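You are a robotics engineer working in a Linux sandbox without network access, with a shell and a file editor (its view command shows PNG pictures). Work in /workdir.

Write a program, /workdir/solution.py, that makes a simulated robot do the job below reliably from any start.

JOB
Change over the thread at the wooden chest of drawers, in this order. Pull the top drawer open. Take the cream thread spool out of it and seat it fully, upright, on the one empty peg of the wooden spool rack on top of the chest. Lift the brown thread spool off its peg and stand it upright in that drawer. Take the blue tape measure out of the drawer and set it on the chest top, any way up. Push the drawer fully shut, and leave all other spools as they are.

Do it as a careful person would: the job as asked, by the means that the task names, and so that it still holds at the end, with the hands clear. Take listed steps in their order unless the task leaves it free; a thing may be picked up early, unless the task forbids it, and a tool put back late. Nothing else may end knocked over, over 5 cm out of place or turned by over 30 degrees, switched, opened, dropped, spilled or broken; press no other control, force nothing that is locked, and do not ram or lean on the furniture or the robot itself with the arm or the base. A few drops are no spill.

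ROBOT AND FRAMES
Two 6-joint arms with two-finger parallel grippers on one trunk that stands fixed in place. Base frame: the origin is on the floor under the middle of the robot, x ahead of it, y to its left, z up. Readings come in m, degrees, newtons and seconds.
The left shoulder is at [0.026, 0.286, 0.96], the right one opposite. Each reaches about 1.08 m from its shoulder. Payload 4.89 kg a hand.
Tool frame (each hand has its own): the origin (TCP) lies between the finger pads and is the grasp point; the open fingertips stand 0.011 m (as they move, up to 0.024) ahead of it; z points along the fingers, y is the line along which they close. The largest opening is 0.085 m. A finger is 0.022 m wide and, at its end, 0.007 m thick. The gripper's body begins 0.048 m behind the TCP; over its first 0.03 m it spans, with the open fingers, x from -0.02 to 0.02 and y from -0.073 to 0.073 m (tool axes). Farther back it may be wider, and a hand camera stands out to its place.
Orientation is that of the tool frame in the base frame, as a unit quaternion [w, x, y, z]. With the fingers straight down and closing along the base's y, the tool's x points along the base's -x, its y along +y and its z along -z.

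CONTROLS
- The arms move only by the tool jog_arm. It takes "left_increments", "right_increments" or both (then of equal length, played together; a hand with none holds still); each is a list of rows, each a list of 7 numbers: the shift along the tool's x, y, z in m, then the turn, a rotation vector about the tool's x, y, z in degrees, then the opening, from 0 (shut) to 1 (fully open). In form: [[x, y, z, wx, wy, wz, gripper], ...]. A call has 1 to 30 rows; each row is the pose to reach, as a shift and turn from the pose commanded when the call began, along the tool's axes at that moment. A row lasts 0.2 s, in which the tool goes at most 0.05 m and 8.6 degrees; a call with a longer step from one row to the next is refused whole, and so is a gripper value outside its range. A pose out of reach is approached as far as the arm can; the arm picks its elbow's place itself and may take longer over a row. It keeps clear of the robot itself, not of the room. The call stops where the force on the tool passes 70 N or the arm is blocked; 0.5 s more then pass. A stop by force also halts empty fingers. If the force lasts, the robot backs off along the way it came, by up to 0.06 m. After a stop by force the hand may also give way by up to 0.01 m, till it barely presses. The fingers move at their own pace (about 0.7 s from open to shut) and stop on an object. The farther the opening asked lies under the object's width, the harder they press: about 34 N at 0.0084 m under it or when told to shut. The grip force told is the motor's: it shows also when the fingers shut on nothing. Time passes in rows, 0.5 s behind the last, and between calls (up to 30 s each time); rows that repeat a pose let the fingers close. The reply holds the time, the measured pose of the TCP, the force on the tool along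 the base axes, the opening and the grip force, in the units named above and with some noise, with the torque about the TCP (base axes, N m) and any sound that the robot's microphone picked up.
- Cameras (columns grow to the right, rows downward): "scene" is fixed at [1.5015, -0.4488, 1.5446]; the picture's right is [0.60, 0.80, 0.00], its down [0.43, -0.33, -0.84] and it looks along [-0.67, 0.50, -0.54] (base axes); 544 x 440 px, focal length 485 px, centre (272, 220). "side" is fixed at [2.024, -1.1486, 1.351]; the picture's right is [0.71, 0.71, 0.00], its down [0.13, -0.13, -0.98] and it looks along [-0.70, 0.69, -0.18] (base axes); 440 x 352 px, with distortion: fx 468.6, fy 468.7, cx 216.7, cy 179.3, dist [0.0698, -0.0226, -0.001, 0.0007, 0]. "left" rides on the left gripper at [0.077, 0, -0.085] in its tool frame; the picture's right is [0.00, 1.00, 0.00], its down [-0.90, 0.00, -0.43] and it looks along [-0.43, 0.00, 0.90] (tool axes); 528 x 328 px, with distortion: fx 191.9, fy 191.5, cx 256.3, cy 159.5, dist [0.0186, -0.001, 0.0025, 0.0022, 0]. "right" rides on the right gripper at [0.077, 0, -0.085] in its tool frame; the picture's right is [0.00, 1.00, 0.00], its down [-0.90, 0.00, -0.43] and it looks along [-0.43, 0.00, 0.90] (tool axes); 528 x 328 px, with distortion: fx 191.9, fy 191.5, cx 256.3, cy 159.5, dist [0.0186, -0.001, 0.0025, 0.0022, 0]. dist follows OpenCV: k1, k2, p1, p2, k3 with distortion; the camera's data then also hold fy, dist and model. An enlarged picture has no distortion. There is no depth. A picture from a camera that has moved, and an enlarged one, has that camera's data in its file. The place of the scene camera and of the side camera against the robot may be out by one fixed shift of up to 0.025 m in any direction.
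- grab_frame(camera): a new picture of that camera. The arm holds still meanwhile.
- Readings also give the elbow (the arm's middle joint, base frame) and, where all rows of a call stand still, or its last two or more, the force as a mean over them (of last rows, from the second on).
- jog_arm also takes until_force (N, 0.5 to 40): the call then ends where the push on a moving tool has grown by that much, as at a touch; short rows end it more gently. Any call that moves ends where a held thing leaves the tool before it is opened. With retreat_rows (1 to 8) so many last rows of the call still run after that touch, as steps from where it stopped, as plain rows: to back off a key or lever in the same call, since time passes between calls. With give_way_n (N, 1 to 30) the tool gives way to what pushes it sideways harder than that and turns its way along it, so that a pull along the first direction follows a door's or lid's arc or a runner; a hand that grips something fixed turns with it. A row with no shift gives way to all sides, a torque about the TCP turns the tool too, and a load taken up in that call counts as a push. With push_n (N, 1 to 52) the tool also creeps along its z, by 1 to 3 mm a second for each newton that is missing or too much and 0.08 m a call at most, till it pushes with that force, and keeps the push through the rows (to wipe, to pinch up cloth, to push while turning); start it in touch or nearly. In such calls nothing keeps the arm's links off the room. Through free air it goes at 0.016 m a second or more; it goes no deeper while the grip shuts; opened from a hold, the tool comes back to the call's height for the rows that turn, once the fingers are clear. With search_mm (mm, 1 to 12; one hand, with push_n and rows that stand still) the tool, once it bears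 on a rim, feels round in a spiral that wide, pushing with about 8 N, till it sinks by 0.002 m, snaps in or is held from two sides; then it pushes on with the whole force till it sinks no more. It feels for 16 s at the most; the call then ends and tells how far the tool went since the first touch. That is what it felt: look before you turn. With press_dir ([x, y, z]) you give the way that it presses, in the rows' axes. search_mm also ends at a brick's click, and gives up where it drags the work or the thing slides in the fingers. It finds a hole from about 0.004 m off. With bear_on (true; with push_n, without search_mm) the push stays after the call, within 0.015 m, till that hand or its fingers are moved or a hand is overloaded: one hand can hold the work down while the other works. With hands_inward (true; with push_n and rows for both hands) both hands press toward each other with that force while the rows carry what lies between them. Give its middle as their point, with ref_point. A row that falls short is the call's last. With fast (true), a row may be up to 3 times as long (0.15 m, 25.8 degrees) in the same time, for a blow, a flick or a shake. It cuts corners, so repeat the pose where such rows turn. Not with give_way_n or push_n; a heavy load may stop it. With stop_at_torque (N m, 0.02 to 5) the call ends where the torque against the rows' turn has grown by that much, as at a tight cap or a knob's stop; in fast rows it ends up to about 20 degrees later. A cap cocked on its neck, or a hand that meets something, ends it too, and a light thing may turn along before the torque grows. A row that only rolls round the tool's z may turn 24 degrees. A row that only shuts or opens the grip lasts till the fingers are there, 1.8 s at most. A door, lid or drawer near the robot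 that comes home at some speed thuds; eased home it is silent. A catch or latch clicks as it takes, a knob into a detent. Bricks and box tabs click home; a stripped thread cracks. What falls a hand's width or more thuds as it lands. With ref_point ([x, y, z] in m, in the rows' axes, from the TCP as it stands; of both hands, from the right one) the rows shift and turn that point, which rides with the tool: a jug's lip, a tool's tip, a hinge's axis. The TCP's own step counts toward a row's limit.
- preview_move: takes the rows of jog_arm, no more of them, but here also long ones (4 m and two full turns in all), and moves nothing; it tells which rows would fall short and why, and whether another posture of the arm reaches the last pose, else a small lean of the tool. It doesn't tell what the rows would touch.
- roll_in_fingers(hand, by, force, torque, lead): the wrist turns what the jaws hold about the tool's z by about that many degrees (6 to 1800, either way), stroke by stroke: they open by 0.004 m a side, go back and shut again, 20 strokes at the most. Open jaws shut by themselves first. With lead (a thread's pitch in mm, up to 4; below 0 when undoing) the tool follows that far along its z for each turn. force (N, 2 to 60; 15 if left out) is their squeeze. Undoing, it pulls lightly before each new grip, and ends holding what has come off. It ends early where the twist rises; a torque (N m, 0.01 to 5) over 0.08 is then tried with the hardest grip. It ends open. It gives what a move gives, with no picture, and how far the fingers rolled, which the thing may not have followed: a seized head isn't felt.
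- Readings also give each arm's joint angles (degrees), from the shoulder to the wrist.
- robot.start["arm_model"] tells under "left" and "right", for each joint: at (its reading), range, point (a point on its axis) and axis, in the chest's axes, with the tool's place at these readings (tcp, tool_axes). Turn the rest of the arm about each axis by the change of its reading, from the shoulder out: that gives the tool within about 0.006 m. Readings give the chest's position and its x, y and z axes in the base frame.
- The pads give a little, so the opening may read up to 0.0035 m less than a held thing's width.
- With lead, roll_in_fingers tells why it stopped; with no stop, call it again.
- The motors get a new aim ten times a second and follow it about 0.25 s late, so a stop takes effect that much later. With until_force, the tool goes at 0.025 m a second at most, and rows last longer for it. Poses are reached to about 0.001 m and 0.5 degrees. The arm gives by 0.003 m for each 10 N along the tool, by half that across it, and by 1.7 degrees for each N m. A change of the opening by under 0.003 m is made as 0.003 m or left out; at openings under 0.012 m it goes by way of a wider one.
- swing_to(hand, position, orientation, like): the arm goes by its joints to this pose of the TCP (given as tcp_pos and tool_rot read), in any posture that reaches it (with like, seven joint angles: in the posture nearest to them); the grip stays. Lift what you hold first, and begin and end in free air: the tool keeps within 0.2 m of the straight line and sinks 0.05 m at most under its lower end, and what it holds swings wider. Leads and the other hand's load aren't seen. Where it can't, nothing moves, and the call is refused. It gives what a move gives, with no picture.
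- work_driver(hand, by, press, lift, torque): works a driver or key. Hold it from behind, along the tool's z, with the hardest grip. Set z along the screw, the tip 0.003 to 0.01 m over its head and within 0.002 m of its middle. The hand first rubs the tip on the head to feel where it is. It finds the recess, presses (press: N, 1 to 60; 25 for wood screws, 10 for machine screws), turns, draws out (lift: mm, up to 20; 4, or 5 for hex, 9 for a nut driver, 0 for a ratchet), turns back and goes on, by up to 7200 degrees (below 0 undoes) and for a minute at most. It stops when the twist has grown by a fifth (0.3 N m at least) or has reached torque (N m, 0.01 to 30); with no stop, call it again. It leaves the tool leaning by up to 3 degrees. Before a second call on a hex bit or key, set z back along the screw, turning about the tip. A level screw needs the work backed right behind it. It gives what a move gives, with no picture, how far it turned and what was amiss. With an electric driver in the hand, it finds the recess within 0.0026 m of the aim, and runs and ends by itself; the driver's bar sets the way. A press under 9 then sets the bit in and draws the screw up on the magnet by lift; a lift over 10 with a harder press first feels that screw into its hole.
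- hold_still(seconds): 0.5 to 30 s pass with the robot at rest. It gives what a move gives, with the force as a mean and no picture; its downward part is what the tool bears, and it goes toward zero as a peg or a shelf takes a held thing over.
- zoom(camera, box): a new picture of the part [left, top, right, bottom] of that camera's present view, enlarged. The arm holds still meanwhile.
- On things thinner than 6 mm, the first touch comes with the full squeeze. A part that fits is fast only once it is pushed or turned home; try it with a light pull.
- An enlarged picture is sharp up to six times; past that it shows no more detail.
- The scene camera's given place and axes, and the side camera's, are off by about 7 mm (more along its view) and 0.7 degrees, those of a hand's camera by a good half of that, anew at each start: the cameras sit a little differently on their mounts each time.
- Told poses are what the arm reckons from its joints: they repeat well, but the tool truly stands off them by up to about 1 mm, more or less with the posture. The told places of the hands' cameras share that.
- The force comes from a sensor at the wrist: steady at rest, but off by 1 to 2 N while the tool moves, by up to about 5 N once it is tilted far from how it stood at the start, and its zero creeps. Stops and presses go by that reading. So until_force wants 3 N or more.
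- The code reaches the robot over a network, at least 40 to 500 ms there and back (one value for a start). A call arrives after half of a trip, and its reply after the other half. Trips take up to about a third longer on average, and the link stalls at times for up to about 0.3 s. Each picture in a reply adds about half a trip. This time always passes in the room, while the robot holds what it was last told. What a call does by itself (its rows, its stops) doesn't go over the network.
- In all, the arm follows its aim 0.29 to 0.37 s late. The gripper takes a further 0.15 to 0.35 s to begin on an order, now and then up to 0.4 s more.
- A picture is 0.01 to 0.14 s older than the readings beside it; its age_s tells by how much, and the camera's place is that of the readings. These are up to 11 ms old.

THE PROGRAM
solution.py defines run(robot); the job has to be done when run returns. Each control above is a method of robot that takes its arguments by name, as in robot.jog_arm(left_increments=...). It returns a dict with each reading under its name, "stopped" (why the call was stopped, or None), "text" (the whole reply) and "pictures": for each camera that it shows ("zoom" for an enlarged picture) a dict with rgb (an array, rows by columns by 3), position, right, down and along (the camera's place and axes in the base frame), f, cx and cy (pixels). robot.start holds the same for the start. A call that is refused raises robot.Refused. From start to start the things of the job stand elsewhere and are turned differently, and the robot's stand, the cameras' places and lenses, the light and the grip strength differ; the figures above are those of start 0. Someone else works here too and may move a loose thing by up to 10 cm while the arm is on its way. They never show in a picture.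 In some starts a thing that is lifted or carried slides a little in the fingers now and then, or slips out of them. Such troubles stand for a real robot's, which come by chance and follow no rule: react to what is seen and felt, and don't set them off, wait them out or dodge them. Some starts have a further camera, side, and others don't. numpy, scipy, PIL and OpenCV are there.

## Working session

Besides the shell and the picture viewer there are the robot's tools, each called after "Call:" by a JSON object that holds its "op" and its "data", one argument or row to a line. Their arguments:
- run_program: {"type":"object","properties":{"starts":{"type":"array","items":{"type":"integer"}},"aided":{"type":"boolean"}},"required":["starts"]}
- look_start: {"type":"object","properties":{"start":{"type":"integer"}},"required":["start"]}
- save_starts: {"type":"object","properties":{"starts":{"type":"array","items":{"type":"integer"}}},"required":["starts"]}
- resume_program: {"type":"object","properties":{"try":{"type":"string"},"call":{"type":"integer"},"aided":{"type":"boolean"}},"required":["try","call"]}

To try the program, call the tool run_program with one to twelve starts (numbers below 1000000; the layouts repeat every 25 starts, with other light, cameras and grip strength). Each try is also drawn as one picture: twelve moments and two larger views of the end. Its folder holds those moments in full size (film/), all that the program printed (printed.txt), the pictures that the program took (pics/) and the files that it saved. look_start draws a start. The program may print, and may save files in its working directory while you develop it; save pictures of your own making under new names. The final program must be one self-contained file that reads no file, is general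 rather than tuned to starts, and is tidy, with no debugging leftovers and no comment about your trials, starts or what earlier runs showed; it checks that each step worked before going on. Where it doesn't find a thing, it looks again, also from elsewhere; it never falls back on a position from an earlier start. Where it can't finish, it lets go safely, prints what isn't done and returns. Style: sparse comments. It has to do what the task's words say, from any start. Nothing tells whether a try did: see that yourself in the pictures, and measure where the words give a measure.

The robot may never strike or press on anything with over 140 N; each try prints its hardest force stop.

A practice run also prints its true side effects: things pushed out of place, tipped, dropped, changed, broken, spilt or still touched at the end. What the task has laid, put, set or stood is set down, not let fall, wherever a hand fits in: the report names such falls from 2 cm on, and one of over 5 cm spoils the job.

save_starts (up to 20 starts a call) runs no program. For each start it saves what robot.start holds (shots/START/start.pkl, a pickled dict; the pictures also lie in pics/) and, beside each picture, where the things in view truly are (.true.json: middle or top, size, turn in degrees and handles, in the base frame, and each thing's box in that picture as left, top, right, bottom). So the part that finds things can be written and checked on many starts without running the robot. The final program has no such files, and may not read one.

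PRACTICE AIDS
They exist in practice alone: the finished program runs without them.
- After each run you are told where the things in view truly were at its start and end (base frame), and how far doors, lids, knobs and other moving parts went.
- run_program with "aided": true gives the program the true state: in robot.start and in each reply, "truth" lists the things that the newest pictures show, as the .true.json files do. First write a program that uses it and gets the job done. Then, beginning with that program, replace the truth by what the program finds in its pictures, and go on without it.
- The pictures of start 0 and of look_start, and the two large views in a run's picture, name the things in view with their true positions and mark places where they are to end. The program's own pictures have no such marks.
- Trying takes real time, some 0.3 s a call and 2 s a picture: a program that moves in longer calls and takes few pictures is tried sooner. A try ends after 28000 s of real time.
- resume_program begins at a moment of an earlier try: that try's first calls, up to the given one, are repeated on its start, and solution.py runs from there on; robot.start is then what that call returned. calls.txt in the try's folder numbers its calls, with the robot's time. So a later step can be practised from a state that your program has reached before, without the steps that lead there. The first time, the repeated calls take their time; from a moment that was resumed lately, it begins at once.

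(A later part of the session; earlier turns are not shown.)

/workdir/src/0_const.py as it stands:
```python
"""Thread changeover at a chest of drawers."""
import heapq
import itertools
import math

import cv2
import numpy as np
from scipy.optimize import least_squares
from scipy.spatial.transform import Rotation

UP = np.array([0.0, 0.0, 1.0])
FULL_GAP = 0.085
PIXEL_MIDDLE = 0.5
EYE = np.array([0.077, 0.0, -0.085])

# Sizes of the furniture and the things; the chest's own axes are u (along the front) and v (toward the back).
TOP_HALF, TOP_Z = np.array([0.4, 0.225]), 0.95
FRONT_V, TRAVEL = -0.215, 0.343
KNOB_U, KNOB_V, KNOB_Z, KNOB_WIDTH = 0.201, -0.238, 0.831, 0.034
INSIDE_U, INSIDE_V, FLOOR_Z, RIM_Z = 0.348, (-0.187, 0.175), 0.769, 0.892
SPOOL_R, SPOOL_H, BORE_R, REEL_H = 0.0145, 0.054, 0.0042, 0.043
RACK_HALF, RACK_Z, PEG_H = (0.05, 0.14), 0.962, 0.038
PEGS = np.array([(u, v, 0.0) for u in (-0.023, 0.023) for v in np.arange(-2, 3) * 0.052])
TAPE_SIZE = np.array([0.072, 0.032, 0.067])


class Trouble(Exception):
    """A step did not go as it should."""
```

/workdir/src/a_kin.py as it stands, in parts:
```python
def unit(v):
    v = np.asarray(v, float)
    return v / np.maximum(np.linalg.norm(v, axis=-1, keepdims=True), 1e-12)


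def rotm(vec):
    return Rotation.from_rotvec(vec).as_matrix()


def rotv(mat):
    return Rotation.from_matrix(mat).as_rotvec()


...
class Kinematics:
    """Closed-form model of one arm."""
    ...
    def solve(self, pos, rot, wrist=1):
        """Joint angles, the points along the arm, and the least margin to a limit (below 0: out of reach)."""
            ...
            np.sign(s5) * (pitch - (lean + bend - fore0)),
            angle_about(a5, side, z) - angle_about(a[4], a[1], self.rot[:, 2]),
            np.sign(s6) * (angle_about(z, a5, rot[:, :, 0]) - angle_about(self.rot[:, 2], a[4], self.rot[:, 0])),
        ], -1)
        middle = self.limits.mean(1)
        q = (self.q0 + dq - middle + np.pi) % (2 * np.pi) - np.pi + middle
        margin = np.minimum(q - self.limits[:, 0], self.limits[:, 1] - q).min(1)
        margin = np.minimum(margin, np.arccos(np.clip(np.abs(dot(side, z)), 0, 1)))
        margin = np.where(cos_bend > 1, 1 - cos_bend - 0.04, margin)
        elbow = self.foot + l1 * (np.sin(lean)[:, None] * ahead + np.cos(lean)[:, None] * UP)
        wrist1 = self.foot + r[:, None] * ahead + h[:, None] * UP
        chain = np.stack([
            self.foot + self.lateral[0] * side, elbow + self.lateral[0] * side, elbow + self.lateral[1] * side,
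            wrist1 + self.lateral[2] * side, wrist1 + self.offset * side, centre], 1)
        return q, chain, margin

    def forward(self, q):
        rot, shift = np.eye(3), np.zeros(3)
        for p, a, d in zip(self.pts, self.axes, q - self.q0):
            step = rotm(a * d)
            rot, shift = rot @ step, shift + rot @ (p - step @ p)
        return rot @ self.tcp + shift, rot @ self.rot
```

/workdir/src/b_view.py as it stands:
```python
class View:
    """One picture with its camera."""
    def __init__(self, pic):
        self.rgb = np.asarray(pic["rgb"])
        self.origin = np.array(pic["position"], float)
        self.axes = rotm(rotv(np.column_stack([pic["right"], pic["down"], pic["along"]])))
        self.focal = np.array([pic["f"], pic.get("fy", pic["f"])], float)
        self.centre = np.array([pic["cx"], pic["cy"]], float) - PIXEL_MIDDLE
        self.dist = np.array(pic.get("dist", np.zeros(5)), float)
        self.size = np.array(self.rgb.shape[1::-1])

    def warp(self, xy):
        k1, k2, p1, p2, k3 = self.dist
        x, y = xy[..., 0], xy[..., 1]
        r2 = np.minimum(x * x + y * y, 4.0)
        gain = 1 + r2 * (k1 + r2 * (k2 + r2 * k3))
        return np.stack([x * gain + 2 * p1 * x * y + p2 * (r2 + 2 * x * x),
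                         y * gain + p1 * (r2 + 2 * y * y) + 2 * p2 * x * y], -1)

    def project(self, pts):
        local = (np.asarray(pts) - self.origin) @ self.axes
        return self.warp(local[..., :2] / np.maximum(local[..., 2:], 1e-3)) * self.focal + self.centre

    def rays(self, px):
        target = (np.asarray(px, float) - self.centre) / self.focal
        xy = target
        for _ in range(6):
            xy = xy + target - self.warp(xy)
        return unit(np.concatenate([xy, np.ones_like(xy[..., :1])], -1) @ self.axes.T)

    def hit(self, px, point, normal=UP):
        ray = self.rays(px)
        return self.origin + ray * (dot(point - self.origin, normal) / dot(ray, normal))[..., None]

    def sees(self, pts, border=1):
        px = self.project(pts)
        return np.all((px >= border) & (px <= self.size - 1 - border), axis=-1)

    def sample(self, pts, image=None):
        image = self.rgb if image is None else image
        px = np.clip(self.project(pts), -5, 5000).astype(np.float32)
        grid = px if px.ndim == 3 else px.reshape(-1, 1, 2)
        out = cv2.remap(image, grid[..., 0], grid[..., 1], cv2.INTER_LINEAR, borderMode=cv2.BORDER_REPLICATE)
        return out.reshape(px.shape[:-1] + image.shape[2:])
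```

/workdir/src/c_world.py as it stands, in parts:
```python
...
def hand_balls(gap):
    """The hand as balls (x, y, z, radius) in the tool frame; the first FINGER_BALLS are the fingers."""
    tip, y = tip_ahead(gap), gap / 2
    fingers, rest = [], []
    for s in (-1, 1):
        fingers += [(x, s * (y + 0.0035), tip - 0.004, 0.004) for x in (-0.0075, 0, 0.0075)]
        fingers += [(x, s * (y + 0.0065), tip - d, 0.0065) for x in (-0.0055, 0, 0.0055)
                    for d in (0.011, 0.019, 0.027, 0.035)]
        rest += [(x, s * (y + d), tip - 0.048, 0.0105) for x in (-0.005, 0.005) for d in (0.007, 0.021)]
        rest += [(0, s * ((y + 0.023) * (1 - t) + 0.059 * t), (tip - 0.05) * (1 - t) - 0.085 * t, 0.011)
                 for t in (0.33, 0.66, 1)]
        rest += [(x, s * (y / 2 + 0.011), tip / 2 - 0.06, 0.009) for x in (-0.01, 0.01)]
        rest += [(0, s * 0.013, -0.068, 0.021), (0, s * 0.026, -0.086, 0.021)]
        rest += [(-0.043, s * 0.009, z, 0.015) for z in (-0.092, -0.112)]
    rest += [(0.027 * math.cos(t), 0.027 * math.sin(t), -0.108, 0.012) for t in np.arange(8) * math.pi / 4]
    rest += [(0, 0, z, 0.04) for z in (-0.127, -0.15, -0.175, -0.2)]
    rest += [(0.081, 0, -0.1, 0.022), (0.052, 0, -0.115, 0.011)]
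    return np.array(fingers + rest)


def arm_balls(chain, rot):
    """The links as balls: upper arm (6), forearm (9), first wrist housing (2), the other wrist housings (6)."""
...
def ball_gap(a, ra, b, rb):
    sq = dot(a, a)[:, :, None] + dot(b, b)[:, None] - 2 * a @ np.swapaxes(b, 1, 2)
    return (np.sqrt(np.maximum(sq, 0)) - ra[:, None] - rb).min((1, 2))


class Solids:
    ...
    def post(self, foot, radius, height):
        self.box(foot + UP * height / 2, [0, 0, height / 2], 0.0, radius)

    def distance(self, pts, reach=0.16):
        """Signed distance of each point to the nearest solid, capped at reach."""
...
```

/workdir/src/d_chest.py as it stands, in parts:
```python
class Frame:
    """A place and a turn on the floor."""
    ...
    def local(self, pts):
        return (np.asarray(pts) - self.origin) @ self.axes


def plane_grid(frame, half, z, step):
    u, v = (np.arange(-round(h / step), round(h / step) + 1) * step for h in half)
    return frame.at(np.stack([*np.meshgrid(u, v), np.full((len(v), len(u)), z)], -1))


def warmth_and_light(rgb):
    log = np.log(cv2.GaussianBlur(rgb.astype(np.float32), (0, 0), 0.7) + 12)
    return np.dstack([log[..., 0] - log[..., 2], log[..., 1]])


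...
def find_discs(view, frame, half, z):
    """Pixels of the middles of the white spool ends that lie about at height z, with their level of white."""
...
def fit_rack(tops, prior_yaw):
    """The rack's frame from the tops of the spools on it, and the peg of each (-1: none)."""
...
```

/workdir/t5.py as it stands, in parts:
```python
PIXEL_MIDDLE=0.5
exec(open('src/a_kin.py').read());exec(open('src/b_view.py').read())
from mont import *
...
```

View /workdir/v/a.png

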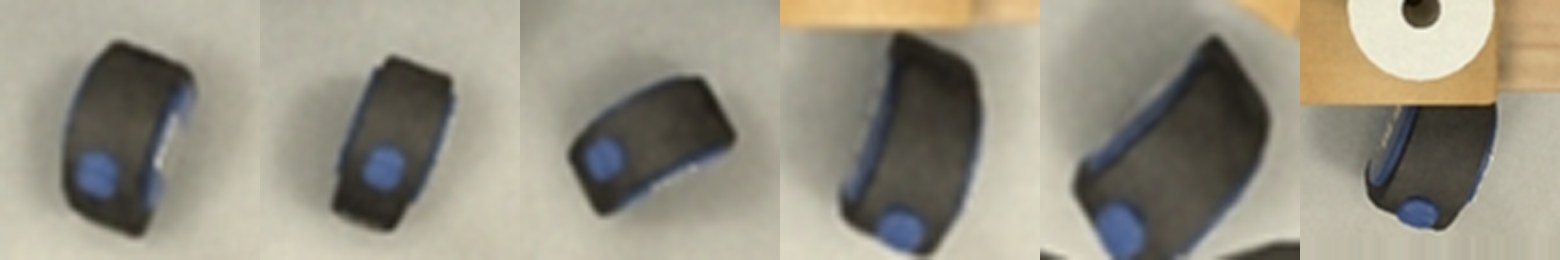

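```bash
cd /workdir; python3 - <<'E'
s=open('src/a_kin.py').read()
old=s[s.index("    def forward(self, q):"):]
new='''    def forward(self, q):
        rot, shift = np.eye(3), 0
        for p, a, d in zip(self.pts, self.axes, (np.atleast_2d(q) - self.q0).T):
            step = rotm(np.outer(d, a))
            rot, shift = rot @ step, shift + (rot @ (p - step @ p)[..., None])[..., 0]
        return rot @ self.tcp + shift, rot @ self.rot
'''
s=s.replace(old,new)
s=s.replace("margin = np.where(cos_bend > 1, 1 - cos_bend - 0.04, margin)","margin = np.minimum(margin, bend - 0.1)")
open('src/a_kin.py','w').write(s)
s=open('src/c_world.py').read()
s=s.replace("; the first FINGER_BALLS are the fingers.",", the fingers first.")
open('src/c_world.py','w').write(s)
s=open('src/0_const.py').read()
s=s.replace("import heapq","import copy\nimport heapq")
s=s.replace("PIXEL_MIDDLE = 0.5\n","FINGER_BALLS = 30\n")
s=s.replace("TAPE_SIZE = np.array([0.072, 0.032, 0.067])","TAPE_SIZE = (0.072, 0.032, 0.067)")
open('src/0_const.py','w').write(s)
s=open('src/b_view.py').read()
s=s.replace("- PIXEL_MIDDLE","- 0.5")
s=s.replace("        self.size = np.array(self.rgb.shape[1::-1])\n","""        self.size = np.array(self.rgb.shape[1::-1])
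        self.clear = np.ones(self.rgb.shape[:2], np.uint8)

    def moved(self, shift, turn):
        \"\"\"The same picture with its camera shifted and turned in its own axes.\"\"\"
        view = copy.copy(self)
        view.origin, view.axes = self.origin + self.axes @ shift, self.axes @ rotm(turn)
        return view

    def hide(self, centres, radii):
        depths = (centres - self.origin) @ self.axes[:, 2]
        for px, radius, depth in zip(self.project(centres), radii, depths):
            if depth > 0.03:
                cv2.circle(self.clear, px.round().astype(int).tolist(), int(self.focal[0] * radius / depth) + 1, 0, -1)
""")
open('src/b_view.py','w').write(s)
E
cat > src/e_things.py <<'E'


class Thing:
    """A loose thing: the middle of its foot, its length, width and height, and its turn unless it is round."""

    def __init__(self, foot, size=(2 * SPOOL_R, 2 * SPOOL_R, SPOOL_H), yaw=None, colour=None):
        self.foot, self.size, self.yaw, self.colour = np.array(foot, float), np.array(size), yaw, colour

    @property
    def top(self):
        return self.foot + UP * self.size[2]

    @property
    def grasp(self):
        return self.top - UP * (0.017 if self.yaw is None else min(0.028, self.size[2] - 0.026))

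    def headings(self):
        return np.radians(np.arange(0, 360, 15)) if self.yaw is None else self.yaw + np.array([0, math.pi])

    def add_to(self, solids):
        if self.yaw is None:
            solids.post(self.foot, self.size[0] / 2, self.size[2])
        else:
            solids.box((self.foot + self.top) / 2, self.size / 2, self.yaw)

    def balls(self, rot):
        """The thing as balls in the frame of a tool that holds it at this attitude."""
        radius = min(self.size) / 2
        spans = [np.linspace(-1, 1, 3) * (s / 2 - radius) for s in self.size]
        pts = np.unique(np.array(list(itertools.product(*spans))).round(4), axis=0) @ rotm(UP * (self.yaw or 0)).T
        pts += (self.foot + self.top) / 2 - self.grasp
        return np.c_[pts @ rot, np.full(len(pts), radius * 1.25)]


def side_colour(views, top):
    """The colour of a spool's thread as a share of the white of its end; None if no view shows its side."""
    samples = []
    for view in views:
        sight = view.origin - top
        toward, slope = unit(sight * (1, 1, 0)), sight[2] / max(np.hypot(*sight[:2]), 1e-6)
        across = np.cross(UP, toward)
        depths = np.arange(0.004, 0.0125, 0.001) * slope
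        depths = depths[(depths > 0.006) & (depths < 0.034)]
        pts = np.array([top + toward * (SPOOL_R - 0.002) + across * d - UP * depth
                        for depth in depths for d in (-0.004, 0, 0.004)])
        if len(pts) and view.sees(np.r_[pts, [top]], 3).all():
            white = view.sample(top + 0.009 * np.array([across, -across, toward, -toward])).mean(0)
            samples.extend((view.sample(pts) / np.maximum(white, 1))[view.sample(pts, view.clear) > 0])
    return np.median(samples, 0) if samples else None


def unlike(colour, wanted):
    """How far a colour is from the wanted one; the shade counts less than the hue."""
    if colour is None:
        return math.inf
    d = np.log(colour + 0.05) - np.log(np.array(wanted) + 0.05)
    return math.hypot(np.linalg.norm(d - d.mean()), 0.5 * d.mean())


def find_rack(view, frame, half):
    z = RACK_Z + SPOOL_H
    return fit_rack(view.hit(find_discs(view, frame, half, z), UP * z), frame.yaw)[0]


def calibrate(views, rack):
    """The shift and turn of the hand's camera that make its views of the rack's spools agree, and what is left."""
    z, seen = RACK_Z + SPOOL_H, []
    for view in views:
        px = find_discs(view, rack, np.add(RACK_HALF, 0.06), z)
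        pegs = fit_rack(view.hit(px, UP * z), rack.yaw)[1]
        if pegs is not None:
            seen.append((view, px[pegs >= 0], pegs[pegs >= 0]))
    if len(seen) < 3:
        raise Trouble("too few views show the rack")

    def misfit(x):
        places = Frame(*x[6:9]).at(PEGS + np.c_[x[9:].reshape(-1, 2), np.full(len(PEGS), z)])
        misses = [(v.moved(x[:3], x[3:6]).hit(px, UP * z) - places[pegs])[:, :2].ravel() for v, px, pegs in seen]
        return np.r_[np.concatenate(misses) / 0.0003, x[:3] / 0.005, x[3:6] / 0.008, x[9:] / 0.0005]

    start = np.r_[np.zeros(6), rack.origin[:2], rack.yaw, np.zeros(2 * len(PEGS))]
    rough = least_squares(misfit, start, x_scale=0.01)
    fit = least_squares(misfit, rough.x, x_scale=0.01, loss="soft_l1")
    return fit.x[:6], np.percentile(np.abs(fit.fun[:-26]), 90) * 0.0003


def find_spools(views, frame, half, floor):
    """The upright spools and reels on a level, each with the height that the crossing of its views gives."""
    groups, guess = [], floor + (SPOOL_H + REEL_H) / 2
    for view in views:
        for px in find_discs(view, frame, half, guess):
            point, ray = view.hit(px, UP * guess), view.rays(px)
            group = next((g for g in groups if np.linalg.norm(g[0][0] - point) < 0.014), None)
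            if group is None:
                groups.append([(point, ray)])
            else:
                group.append((point, ray))
    spools = []
    for group in groups:
        squares = [np.eye(3) - np.outer(ray, ray) for _, ray in group] + [np.outer(UP, UP) * 1e-4]
        points = [point for point, _ in group] + [group[0][0]]
        top = np.linalg.solve(sum(squares), sum(s @ p for s, p in zip(squares, points)))
        size = (2 * SPOOL_R, 2 * SPOOL_R, top[2] - floor)
        spools.append(Thing([*top[:2], floor], size, colour=side_colour(views, top)))
    return spools


def tape_outline(lying):
    turn = np.arange(24) * math.pi / 12
    a, b = (np.sign(t) * np.abs(t) ** 0.8 for t in (np.cos(turn), np.sin(turn)))
    rings = [np.c_[a * shrink, np.full(24, side), b * shrink]
             for shrink, face in ((1, 0.8), (0.8, 1)) for side in (-face, face)]
    pts, size = np.concatenate(rings) * TAPE_SIZE / 2, np.array(TAPE_SIZE)
    if lying:
        pts, size = pts[:, [0, 2, 1]], size[[0, 2, 1]]
    return pts + UP * size[2] / 2, size


def dark_blue_blob(view, frame, half, floor):
    """The outline of the largest dark patch with blue in it that lies over this part of a level."""
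    rgb = cv2.GaussianBlur(view.rgb.astype(np.float32), (0, 0), 0.8)
    ground = view.sample(plane_grid(frame, half, floor, 0.01), rgb)[view.sees(plane_grid(frame, half, floor, 0.01))]
    if len(ground) < 20:
        return None
    blue = rgb[..., 2] > 1.25 * rgb[..., 0] + 8
    blue &= rgb[..., 2] > 1.15 * rgb[..., 1]
    dark = (rgb[..., 0] < 0.55 * np.percentile(ground[:, 0], 70)) | blue
    dark = cv2.morphologyEx(dark.astype(np.uint8) * view.clear, cv2.MORPH_OPEN, np.ones((3, 3)))
    best = (0.0008, None)
    for contour in cv2.findContours(dark, cv2.RETR_EXTERNAL, cv2.CHAIN_APPROX_NONE)[0]:
        px = contour[:, 0].astype(float)
        flat = frame.local(view.hit(px, UP * (floor + TAPE_SIZE[2] / 2)))[:, :2].astype(np.float32)
        inside = cv2.drawContours(np.zeros_like(dark), [contour], 0, 1, -1) > 0
        area = cv2.contourArea(flat)
        if best[0] < area < 0.008 and np.all(np.abs(flat.mean(0)) < half) and blue[inside].mean() > 0.02:
            best = (area, px)
    return best[1]


def find_tape(views, frame, half, floor):
    """The tape measure, on its edge or flat, from the fit of its case to its outlines."""
    turn = np.arange(16) * math.pi / 8
    ways, seen = np.array([np.cos(turn), np.sin(turn)]), []
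    for view in views:
        px = dark_blue_blob(view, frame, half, floor)
        if px is not None:
            ends = px[(px @ ways).argmax(0)]
            beyond = np.clip(ends + 3 * ways.T, 0, view.size - 1).astype(int)
            whole = np.all((ends > 1) & (ends < view.size - 2), 1) & (view.clear[beyond[:, 1], beyond[:, 0]] > 0)
            if whole.sum() >= 11:
                seen.append((view, ways[:, whole], (px @ ways).max(0)[whole] + 0.5))
                guess = view.hit(px.mean(0), UP * (floor + TAPE_SIZE[2] / 2))
    best = (0.003, None)
    for lying, yaw in itertools.product((False, True), np.arange(4) * math.pi / 4) if seen else ():
        shape, size = tape_outline(lying)

        def misfit(x):
            pts = Frame(*x).at(shape + UP * floor)
            return np.concatenate([((v.project(pts) @ w).max(0) - reach) * np.linalg.norm(v.origin - guess) / v.focal[0]
                                   for v, w, reach in seen])

        fit = least_squares(misfit, [*guess[:2], yaw], x_scale=[0.01, 0.01, 0.3], loss="soft_l1", f_scale=0.001)
        miss = np.abs(fit.fun).mean()
        dbg("tapefit", lying, fit.x, miss)
        if miss < best[0]:
            best = (miss, Thing([*fit.x[:2], floor], size, fit.x[2]))
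    return best[1]


def bare_spots(views, chest):
    """Points of the chest's top, each with the radius of bare wood round it."""
    step = 0.005
    grid = plane_grid(chest, TOP_HALF, TOP_Z, step)
    votes = np.zeros(grid.shape[:2])
    for view in views:
        log = view.sample(grid, np.log(cv2.GaussianBlur(view.rgb.astype(np.float32), (0, 0), 1.0) + 12))
        seen = view.sees(grid) & (view.sample(grid, view.clear) > 0)
        if seen.any():
            d = log - np.median(log[seen], 0)
            bare = (np.abs(d[..., 0] - d[..., 1]) < 0.14) & (np.abs(d[..., 1] - d[..., 2]) < 0.2) & (d[..., 1] > -0.5)
            votes += seen * np.where(bare, 1, -1)
    free = cv2.medianBlur((votes > 0).astype(np.uint8), 3)
    room = cv2.distanceTransform(np.pad(free, 1), cv2.DIST_L2, 5)[1:-1, 1:-1] * step - step
    return grid[::2, ::2].reshape(-1, 3), room[::2, ::2].ravel()


def knob_offset(view, chest, knob):
    """How far along the front the metal knob lies from where it is expected; None if none is there."""
    span = np.arange(-0.04, 0.0401, 0.001)
    across, upward = np.meshgrid(span, span)
    rising = unit(np.cross(chest.axes[:, 0], knob - view.origin))
    grid = knob + across[..., None] * chest.axes[:, 0] + upward[..., None] * rising
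    warmth = view.sample(grid, warmth_and_light(view.rgb))[..., 0]
    seen = view.sees(grid) & (view.sample(grid, view.clear) > 0)
    metal = (warmth < np.median(warmth[seen]) - 0.15) & seen & (np.hypot(across, upward) < 0.03)
    return across[metal].mean() if 300 < metal.sum() < 1600 else None
E
cat > src/f_arm.py <<'E'


class Link:
    """The robot with its latest readings."""

    def __init__(self, robot):
        self.robot, self.readings = robot, dict(robot.start)

    def call(self, control, **arguments):
        try:
            reply = getattr(self.robot, control)(**arguments)
        except self.robot.Refused as refusal:
            raise Trouble(f"{control} was refused: {refusal}") from None
        self.readings.update(reply)
        return reply

    def picture(self, camera, box=None):
        if box is None:
            return View(self.call("grab_frame", camera=camera)["pictures"][camera])
        return View(self.call("zoom", camera=camera, box=box)["pictures"]["zoom"])


class Arm:
    def __init__(self, link, name):
        self.link, self.name, self.other = link, name, None
        self.kin = Kinematics(link.readings["arm_model"][name], np.array(link.readings["chest position"]))
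        self.home = self.pos, self.rot
        self.lens = View(link.readings["pictures"][name])
        self.mount = self.rot.T @ (self.lens.origin - self.pos), self.rot.T @ self.lens.axes
        self.eye_error = None
        self.opening, self.load = FULL_GAP, NO_LOAD

    def read(self, key):
        return np.array(self.link.readings[f"{self.name}_{key}"], float)

    @property
    def pos(self):
        return self.read("tcp_pos")

    @property
    def rot(self):
        return Rotation.from_quat(np.roll(self.read("tool_rot"), -1)).as_matrix()

    @property
    def gap(self):
        return float(self.read("finger_gap"))

    @property
    def joints(self):
        return np.radians(self.read("joint angles"))[Kinematics.JOINTS]

    def body(self):
        hand = hand_balls(self.gap)[FINGER_BALLS - 3::3]
        links, radii = arm_balls(self.kin.solve(self.pos, self.rot)[1], self.rot[None])
        return np.r_[self.pos + hand[:, :3] @ self.rot.T, links[0]], np.r_[hand[:, 3] + 0.015, radii]

    def clearance(self, pos, rot, solids, gap, load=NO_LOAD):
        """The room to spare in each pose, against the solids, the robot itself and the limits of the joints."""
        pos = np.atleast_2d(pos)
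        rot = np.broadcast_to(rot, (len(pos), 3, 3))
        _, chain, margin = self.kin.solve(pos, rot)
        room = np.minimum((margin - 0.08) * 0.3, 0.05)
        ok = room > -0.02
        if ok.any():
            balls = np.r_[hand_balls(gap), load]
            hand = pos[ok, None] + balls[:, :3] @ np.swapaxes(rot[ok], 1, 2)
            links, radii = arm_balls(chain[ok], rot[ok])
            spare = np.clip(-balls[:, 2] * 0.05, 0, 0.008)
            other, other_radii = self.other.body()
            room[ok] = np.min([
                room[ok],
                (solids.distance(hand) - balls[:, 3] - spare).min(1),
                (solids.distance(links[:, 2:]) - radii[2:] - 0.015).min(1),
                2 * (ball_gap(hand[:, FINGER_BALLS:], balls[FINGER_BALLS:, 3], links[:, :17], radii[:17]) - 0.028),
                ball_gap(np.concatenate([hand[:, ::4], links], 1), np.r_[balls[::4, 3], radii],
                         other[None], other_radii) - 0.05], 0)
        return room

    def effort(self, pos, rot):
        return np.linalg.norm((self.kin.solve(pos, rot)[0] - self.joints) * JOINT_WEIGHTS, axis=1)

    def jog(self, shifts, turns, **options):
        rows = [[*shift, *turn, self.opening / FULL_GAP] for shift, turn in zip(shifts.tolist(), turns.tolist())]
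        stopped = self.link.call("jog_arm", **{f"{self.name}_increments": rows}, **options)["stopped"]
        dbg(" jog", self.name, len(rows), self.pos, self.read("contact_force"), self.gap, options, stopped)
        if stopped and not ("until_force" in options and "as was asked" in stopped):
            raise Trouble(f"the {self.name} arm was stopped: {stopped}")
        return bool(stopped)

    def follow(self, pos, rot, step, **options):
        """Plays a path, easing in and out; tells whether a touch ended it."""
        turns = Rotation.from_matrix(rot)
        lengths = np.maximum(np.linalg.norm(np.diff(pos, axis=0), axis=1) / step,
                             (turns[:-1].inv() * turns[1:]).magnitude() / math.radians(7))
        along = np.r_[0, np.cumsum(lengths + 1e-6)]
        pieces = math.ceil(along[-1] / 23)
        count = math.ceil(along[-1] / pieces) + 2
        speed = np.minimum(np.minimum(np.arange(count) + 1, count - np.arange(count)), 3)
        for piece in range(pieces):
            marks = np.minimum((piece + np.cumsum(speed) / speed.sum()) / pieces * along[-1], along[-1])
            places = np.column_stack([np.interp(marks, along, axis) for axis in np.transpose(pos)])
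            attitudes = Slerp(along, turns)(marks).as_matrix()
            if self.jog((places - self.pos) @ self.rot, np.degrees(rotv(self.rot.T @ attitudes)), **options):
                return True
            if np.linalg.norm(places[-1] - self.pos) > 0.02:
                raise Trouble(f"the {self.name} arm fell short of its way")
        return False

    def line(self, pos, rot=None, step=0.02, **options):
        rot = self.rot if rot is None else rot
        return self.follow(np.array([self.pos, pos]), np.array([self.rot, rot]), step, **options)

    def settle(self, pos, rot, within):
        for _ in range(3):
            if np.linalg.norm(pos - self.pos) < within and np.linalg.norm(rotv(rot @ self.rot.T)) < 10 * within:
                return
            self.line(pos, rot)
        if np.linalg.norm(pos - self.pos) > within + 0.002:
            raise Trouble(f"the {self.name} arm does not reach its pose")

    def fingers(self, gap):
        if abs(gap - self.opening) > 0.002:
            self.opening = min(gap, FULL_GAP)
            self.jog(np.zeros((1, 3)), np.zeros((1, 3)))

    def route(self, pos, rot, solids):
        """Poses along a clear way, found on a small roadmap in joint space."""
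        gap = max(self.gap, self.opening)
        ends = np.array([self.joints, self.kin.solve(pos, rot)[0][0]])
        end_pos, end_rot = self.kin.forward(ends)
        end_room = self.clearance(end_pos, end_rot, solids, gap, self.load)

        def poses_and_spare(q):
            p, r = self.kin.forward(q)
            away = np.linalg.norm(p[:, None] - end_pos, axis=2)
            need = np.minimum((end_room - 0.003 + 0.1 * np.maximum(away - 0.03, 0)).min(1), 0.025)
            return p, r, self.clearance(p, r, solids, gap, self.load) - need

        def leg(a, b):
            return poses_and_spare(np.linspace(a, b, int(np.abs((b - a) * JOINT_WEIGHTS).sum() / 0.02) + 2))

        chance = np.random.default_rng(0)
        lifts = [p + UP * rise + unit((self.kin.foot - p) * (1, 1, 0)) * back
                 for p in end_pos for rise in (0.05, 0.12, 0.22) for back in (0, 0.08)]
        lifted, _, margin = self.kin.solve(np.array(lifts), np.repeat(end_rot, 6, 0))
        known = np.r_[ends, lifted[margin > 0.1], [self.kin.q0]]
        mix = chance.dirichlet(np.full(len(known), 0.2), 80) @ known + chance.normal(0, 0.12, (80, 6)) / JOINT_WEIGHTS
        nodes = np.r_[known[2:], np.clip(mix, *self.kin.limits.T)]
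        nodes = np.r_[ends, nodes[poses_and_spare(nodes)[2] > 0.005][:45]]
        cost = np.linalg.norm((nodes[:, None] - nodes) * JOINT_WEIGHTS, axis=2) + 0.1
        ways, queue = {}, [(0, 0, 0, 0)]
        while queue and 1 not in ways:
            _, spent, node, parent = heapq.heappop(queue)
            if node in ways:
                continue
            way = leg(nodes[parent], nodes[node])
            if node == 0 or way[2].min() >= 0:
                ways[node] = ways.get(parent, []) + [way[:2]] * (node > 0)
                for k in set(range(len(nodes))) - set(ways):
                    heapq.heappush(queue, (spent + cost[node, k] + cost[k, 1], spent + cost[node, k], k, node))
        if 1 not in ways:
            raise Trouble(f"no clear way for the {self.name} arm")
        dbg(" route", self.name, len(ways[1]), end_room)
        return [np.concatenate(part) for part in zip(*ways[1])]

    def travel(self, pos, rot, solids, within=0.004):
        if np.linalg.norm(pos - self.pos) > 0.003 or np.linalg.norm(rotv(rot @ self.rot.T)) > 0.03:
            self.follow(*self.route(pos, rot, solids), 0.03 if len(self.load) else 0.04)
        self.settle(pos, rot, within)

    def look(self, points=None):
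        """A picture from the hand's camera, enlarged on these points, with the hand masked."""
        box = None
        if points is not None:
            lens = copy.copy(self.lens)
            lens.origin, lens.axes = self.pos + self.rot @ self.mount[0], self.rot @ self.mount[1]
            px = np.clip(lens.project(points), 0, lens.size)
            half = lens.size * np.clip(np.max(np.ptp(px, axis=0) / lens.size), 0.2, 1) / 2
            middle = np.clip((px.min(0) + px.max(0)) / 2, half, lens.size - half)
            box = np.r_[middle - half, middle + half].round().astype(int).tolist()
        view = self.link.picture(self.name, box)
        if self.eye_error is not None:
            view = view.moved(self.eye_error[:3], self.eye_error[3:])
        balls = hand_balls(self.gap)[:-2]
        view.hide(self.pos + balls[:, :3] @ self.rot.T, balls[:, 3] + 0.003)
        dbg("view", view, self)
        return view
E
python3 - <<'E'
s=open('/workdir/src/0_const.py').read()
s=s.replace("import Rotation","import Rotation, Slerp")
s=s.replace("FINGER_BALLS = 30\n","FINGER_BALLS = 30\nNO_LOAD = np.zeros((0, 4))\nJOINT_WEIGHTS = np.array([1.0, 1.0, 0.8, 0.4, 0.4, 0.25])\n")
s=s.replace("TAPE_SIZE = (0.072, 0.032, 0.067)","TAPE_SIZE = (0.072, 0.032, 0.067)\nCREAM, BROWN = (0.75, 0.7, 0.55), (0.32, 0.19, 0.1)")
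open('/workdir/src/0_const.py','w').write(s)
E
```

```text
(no output)
```

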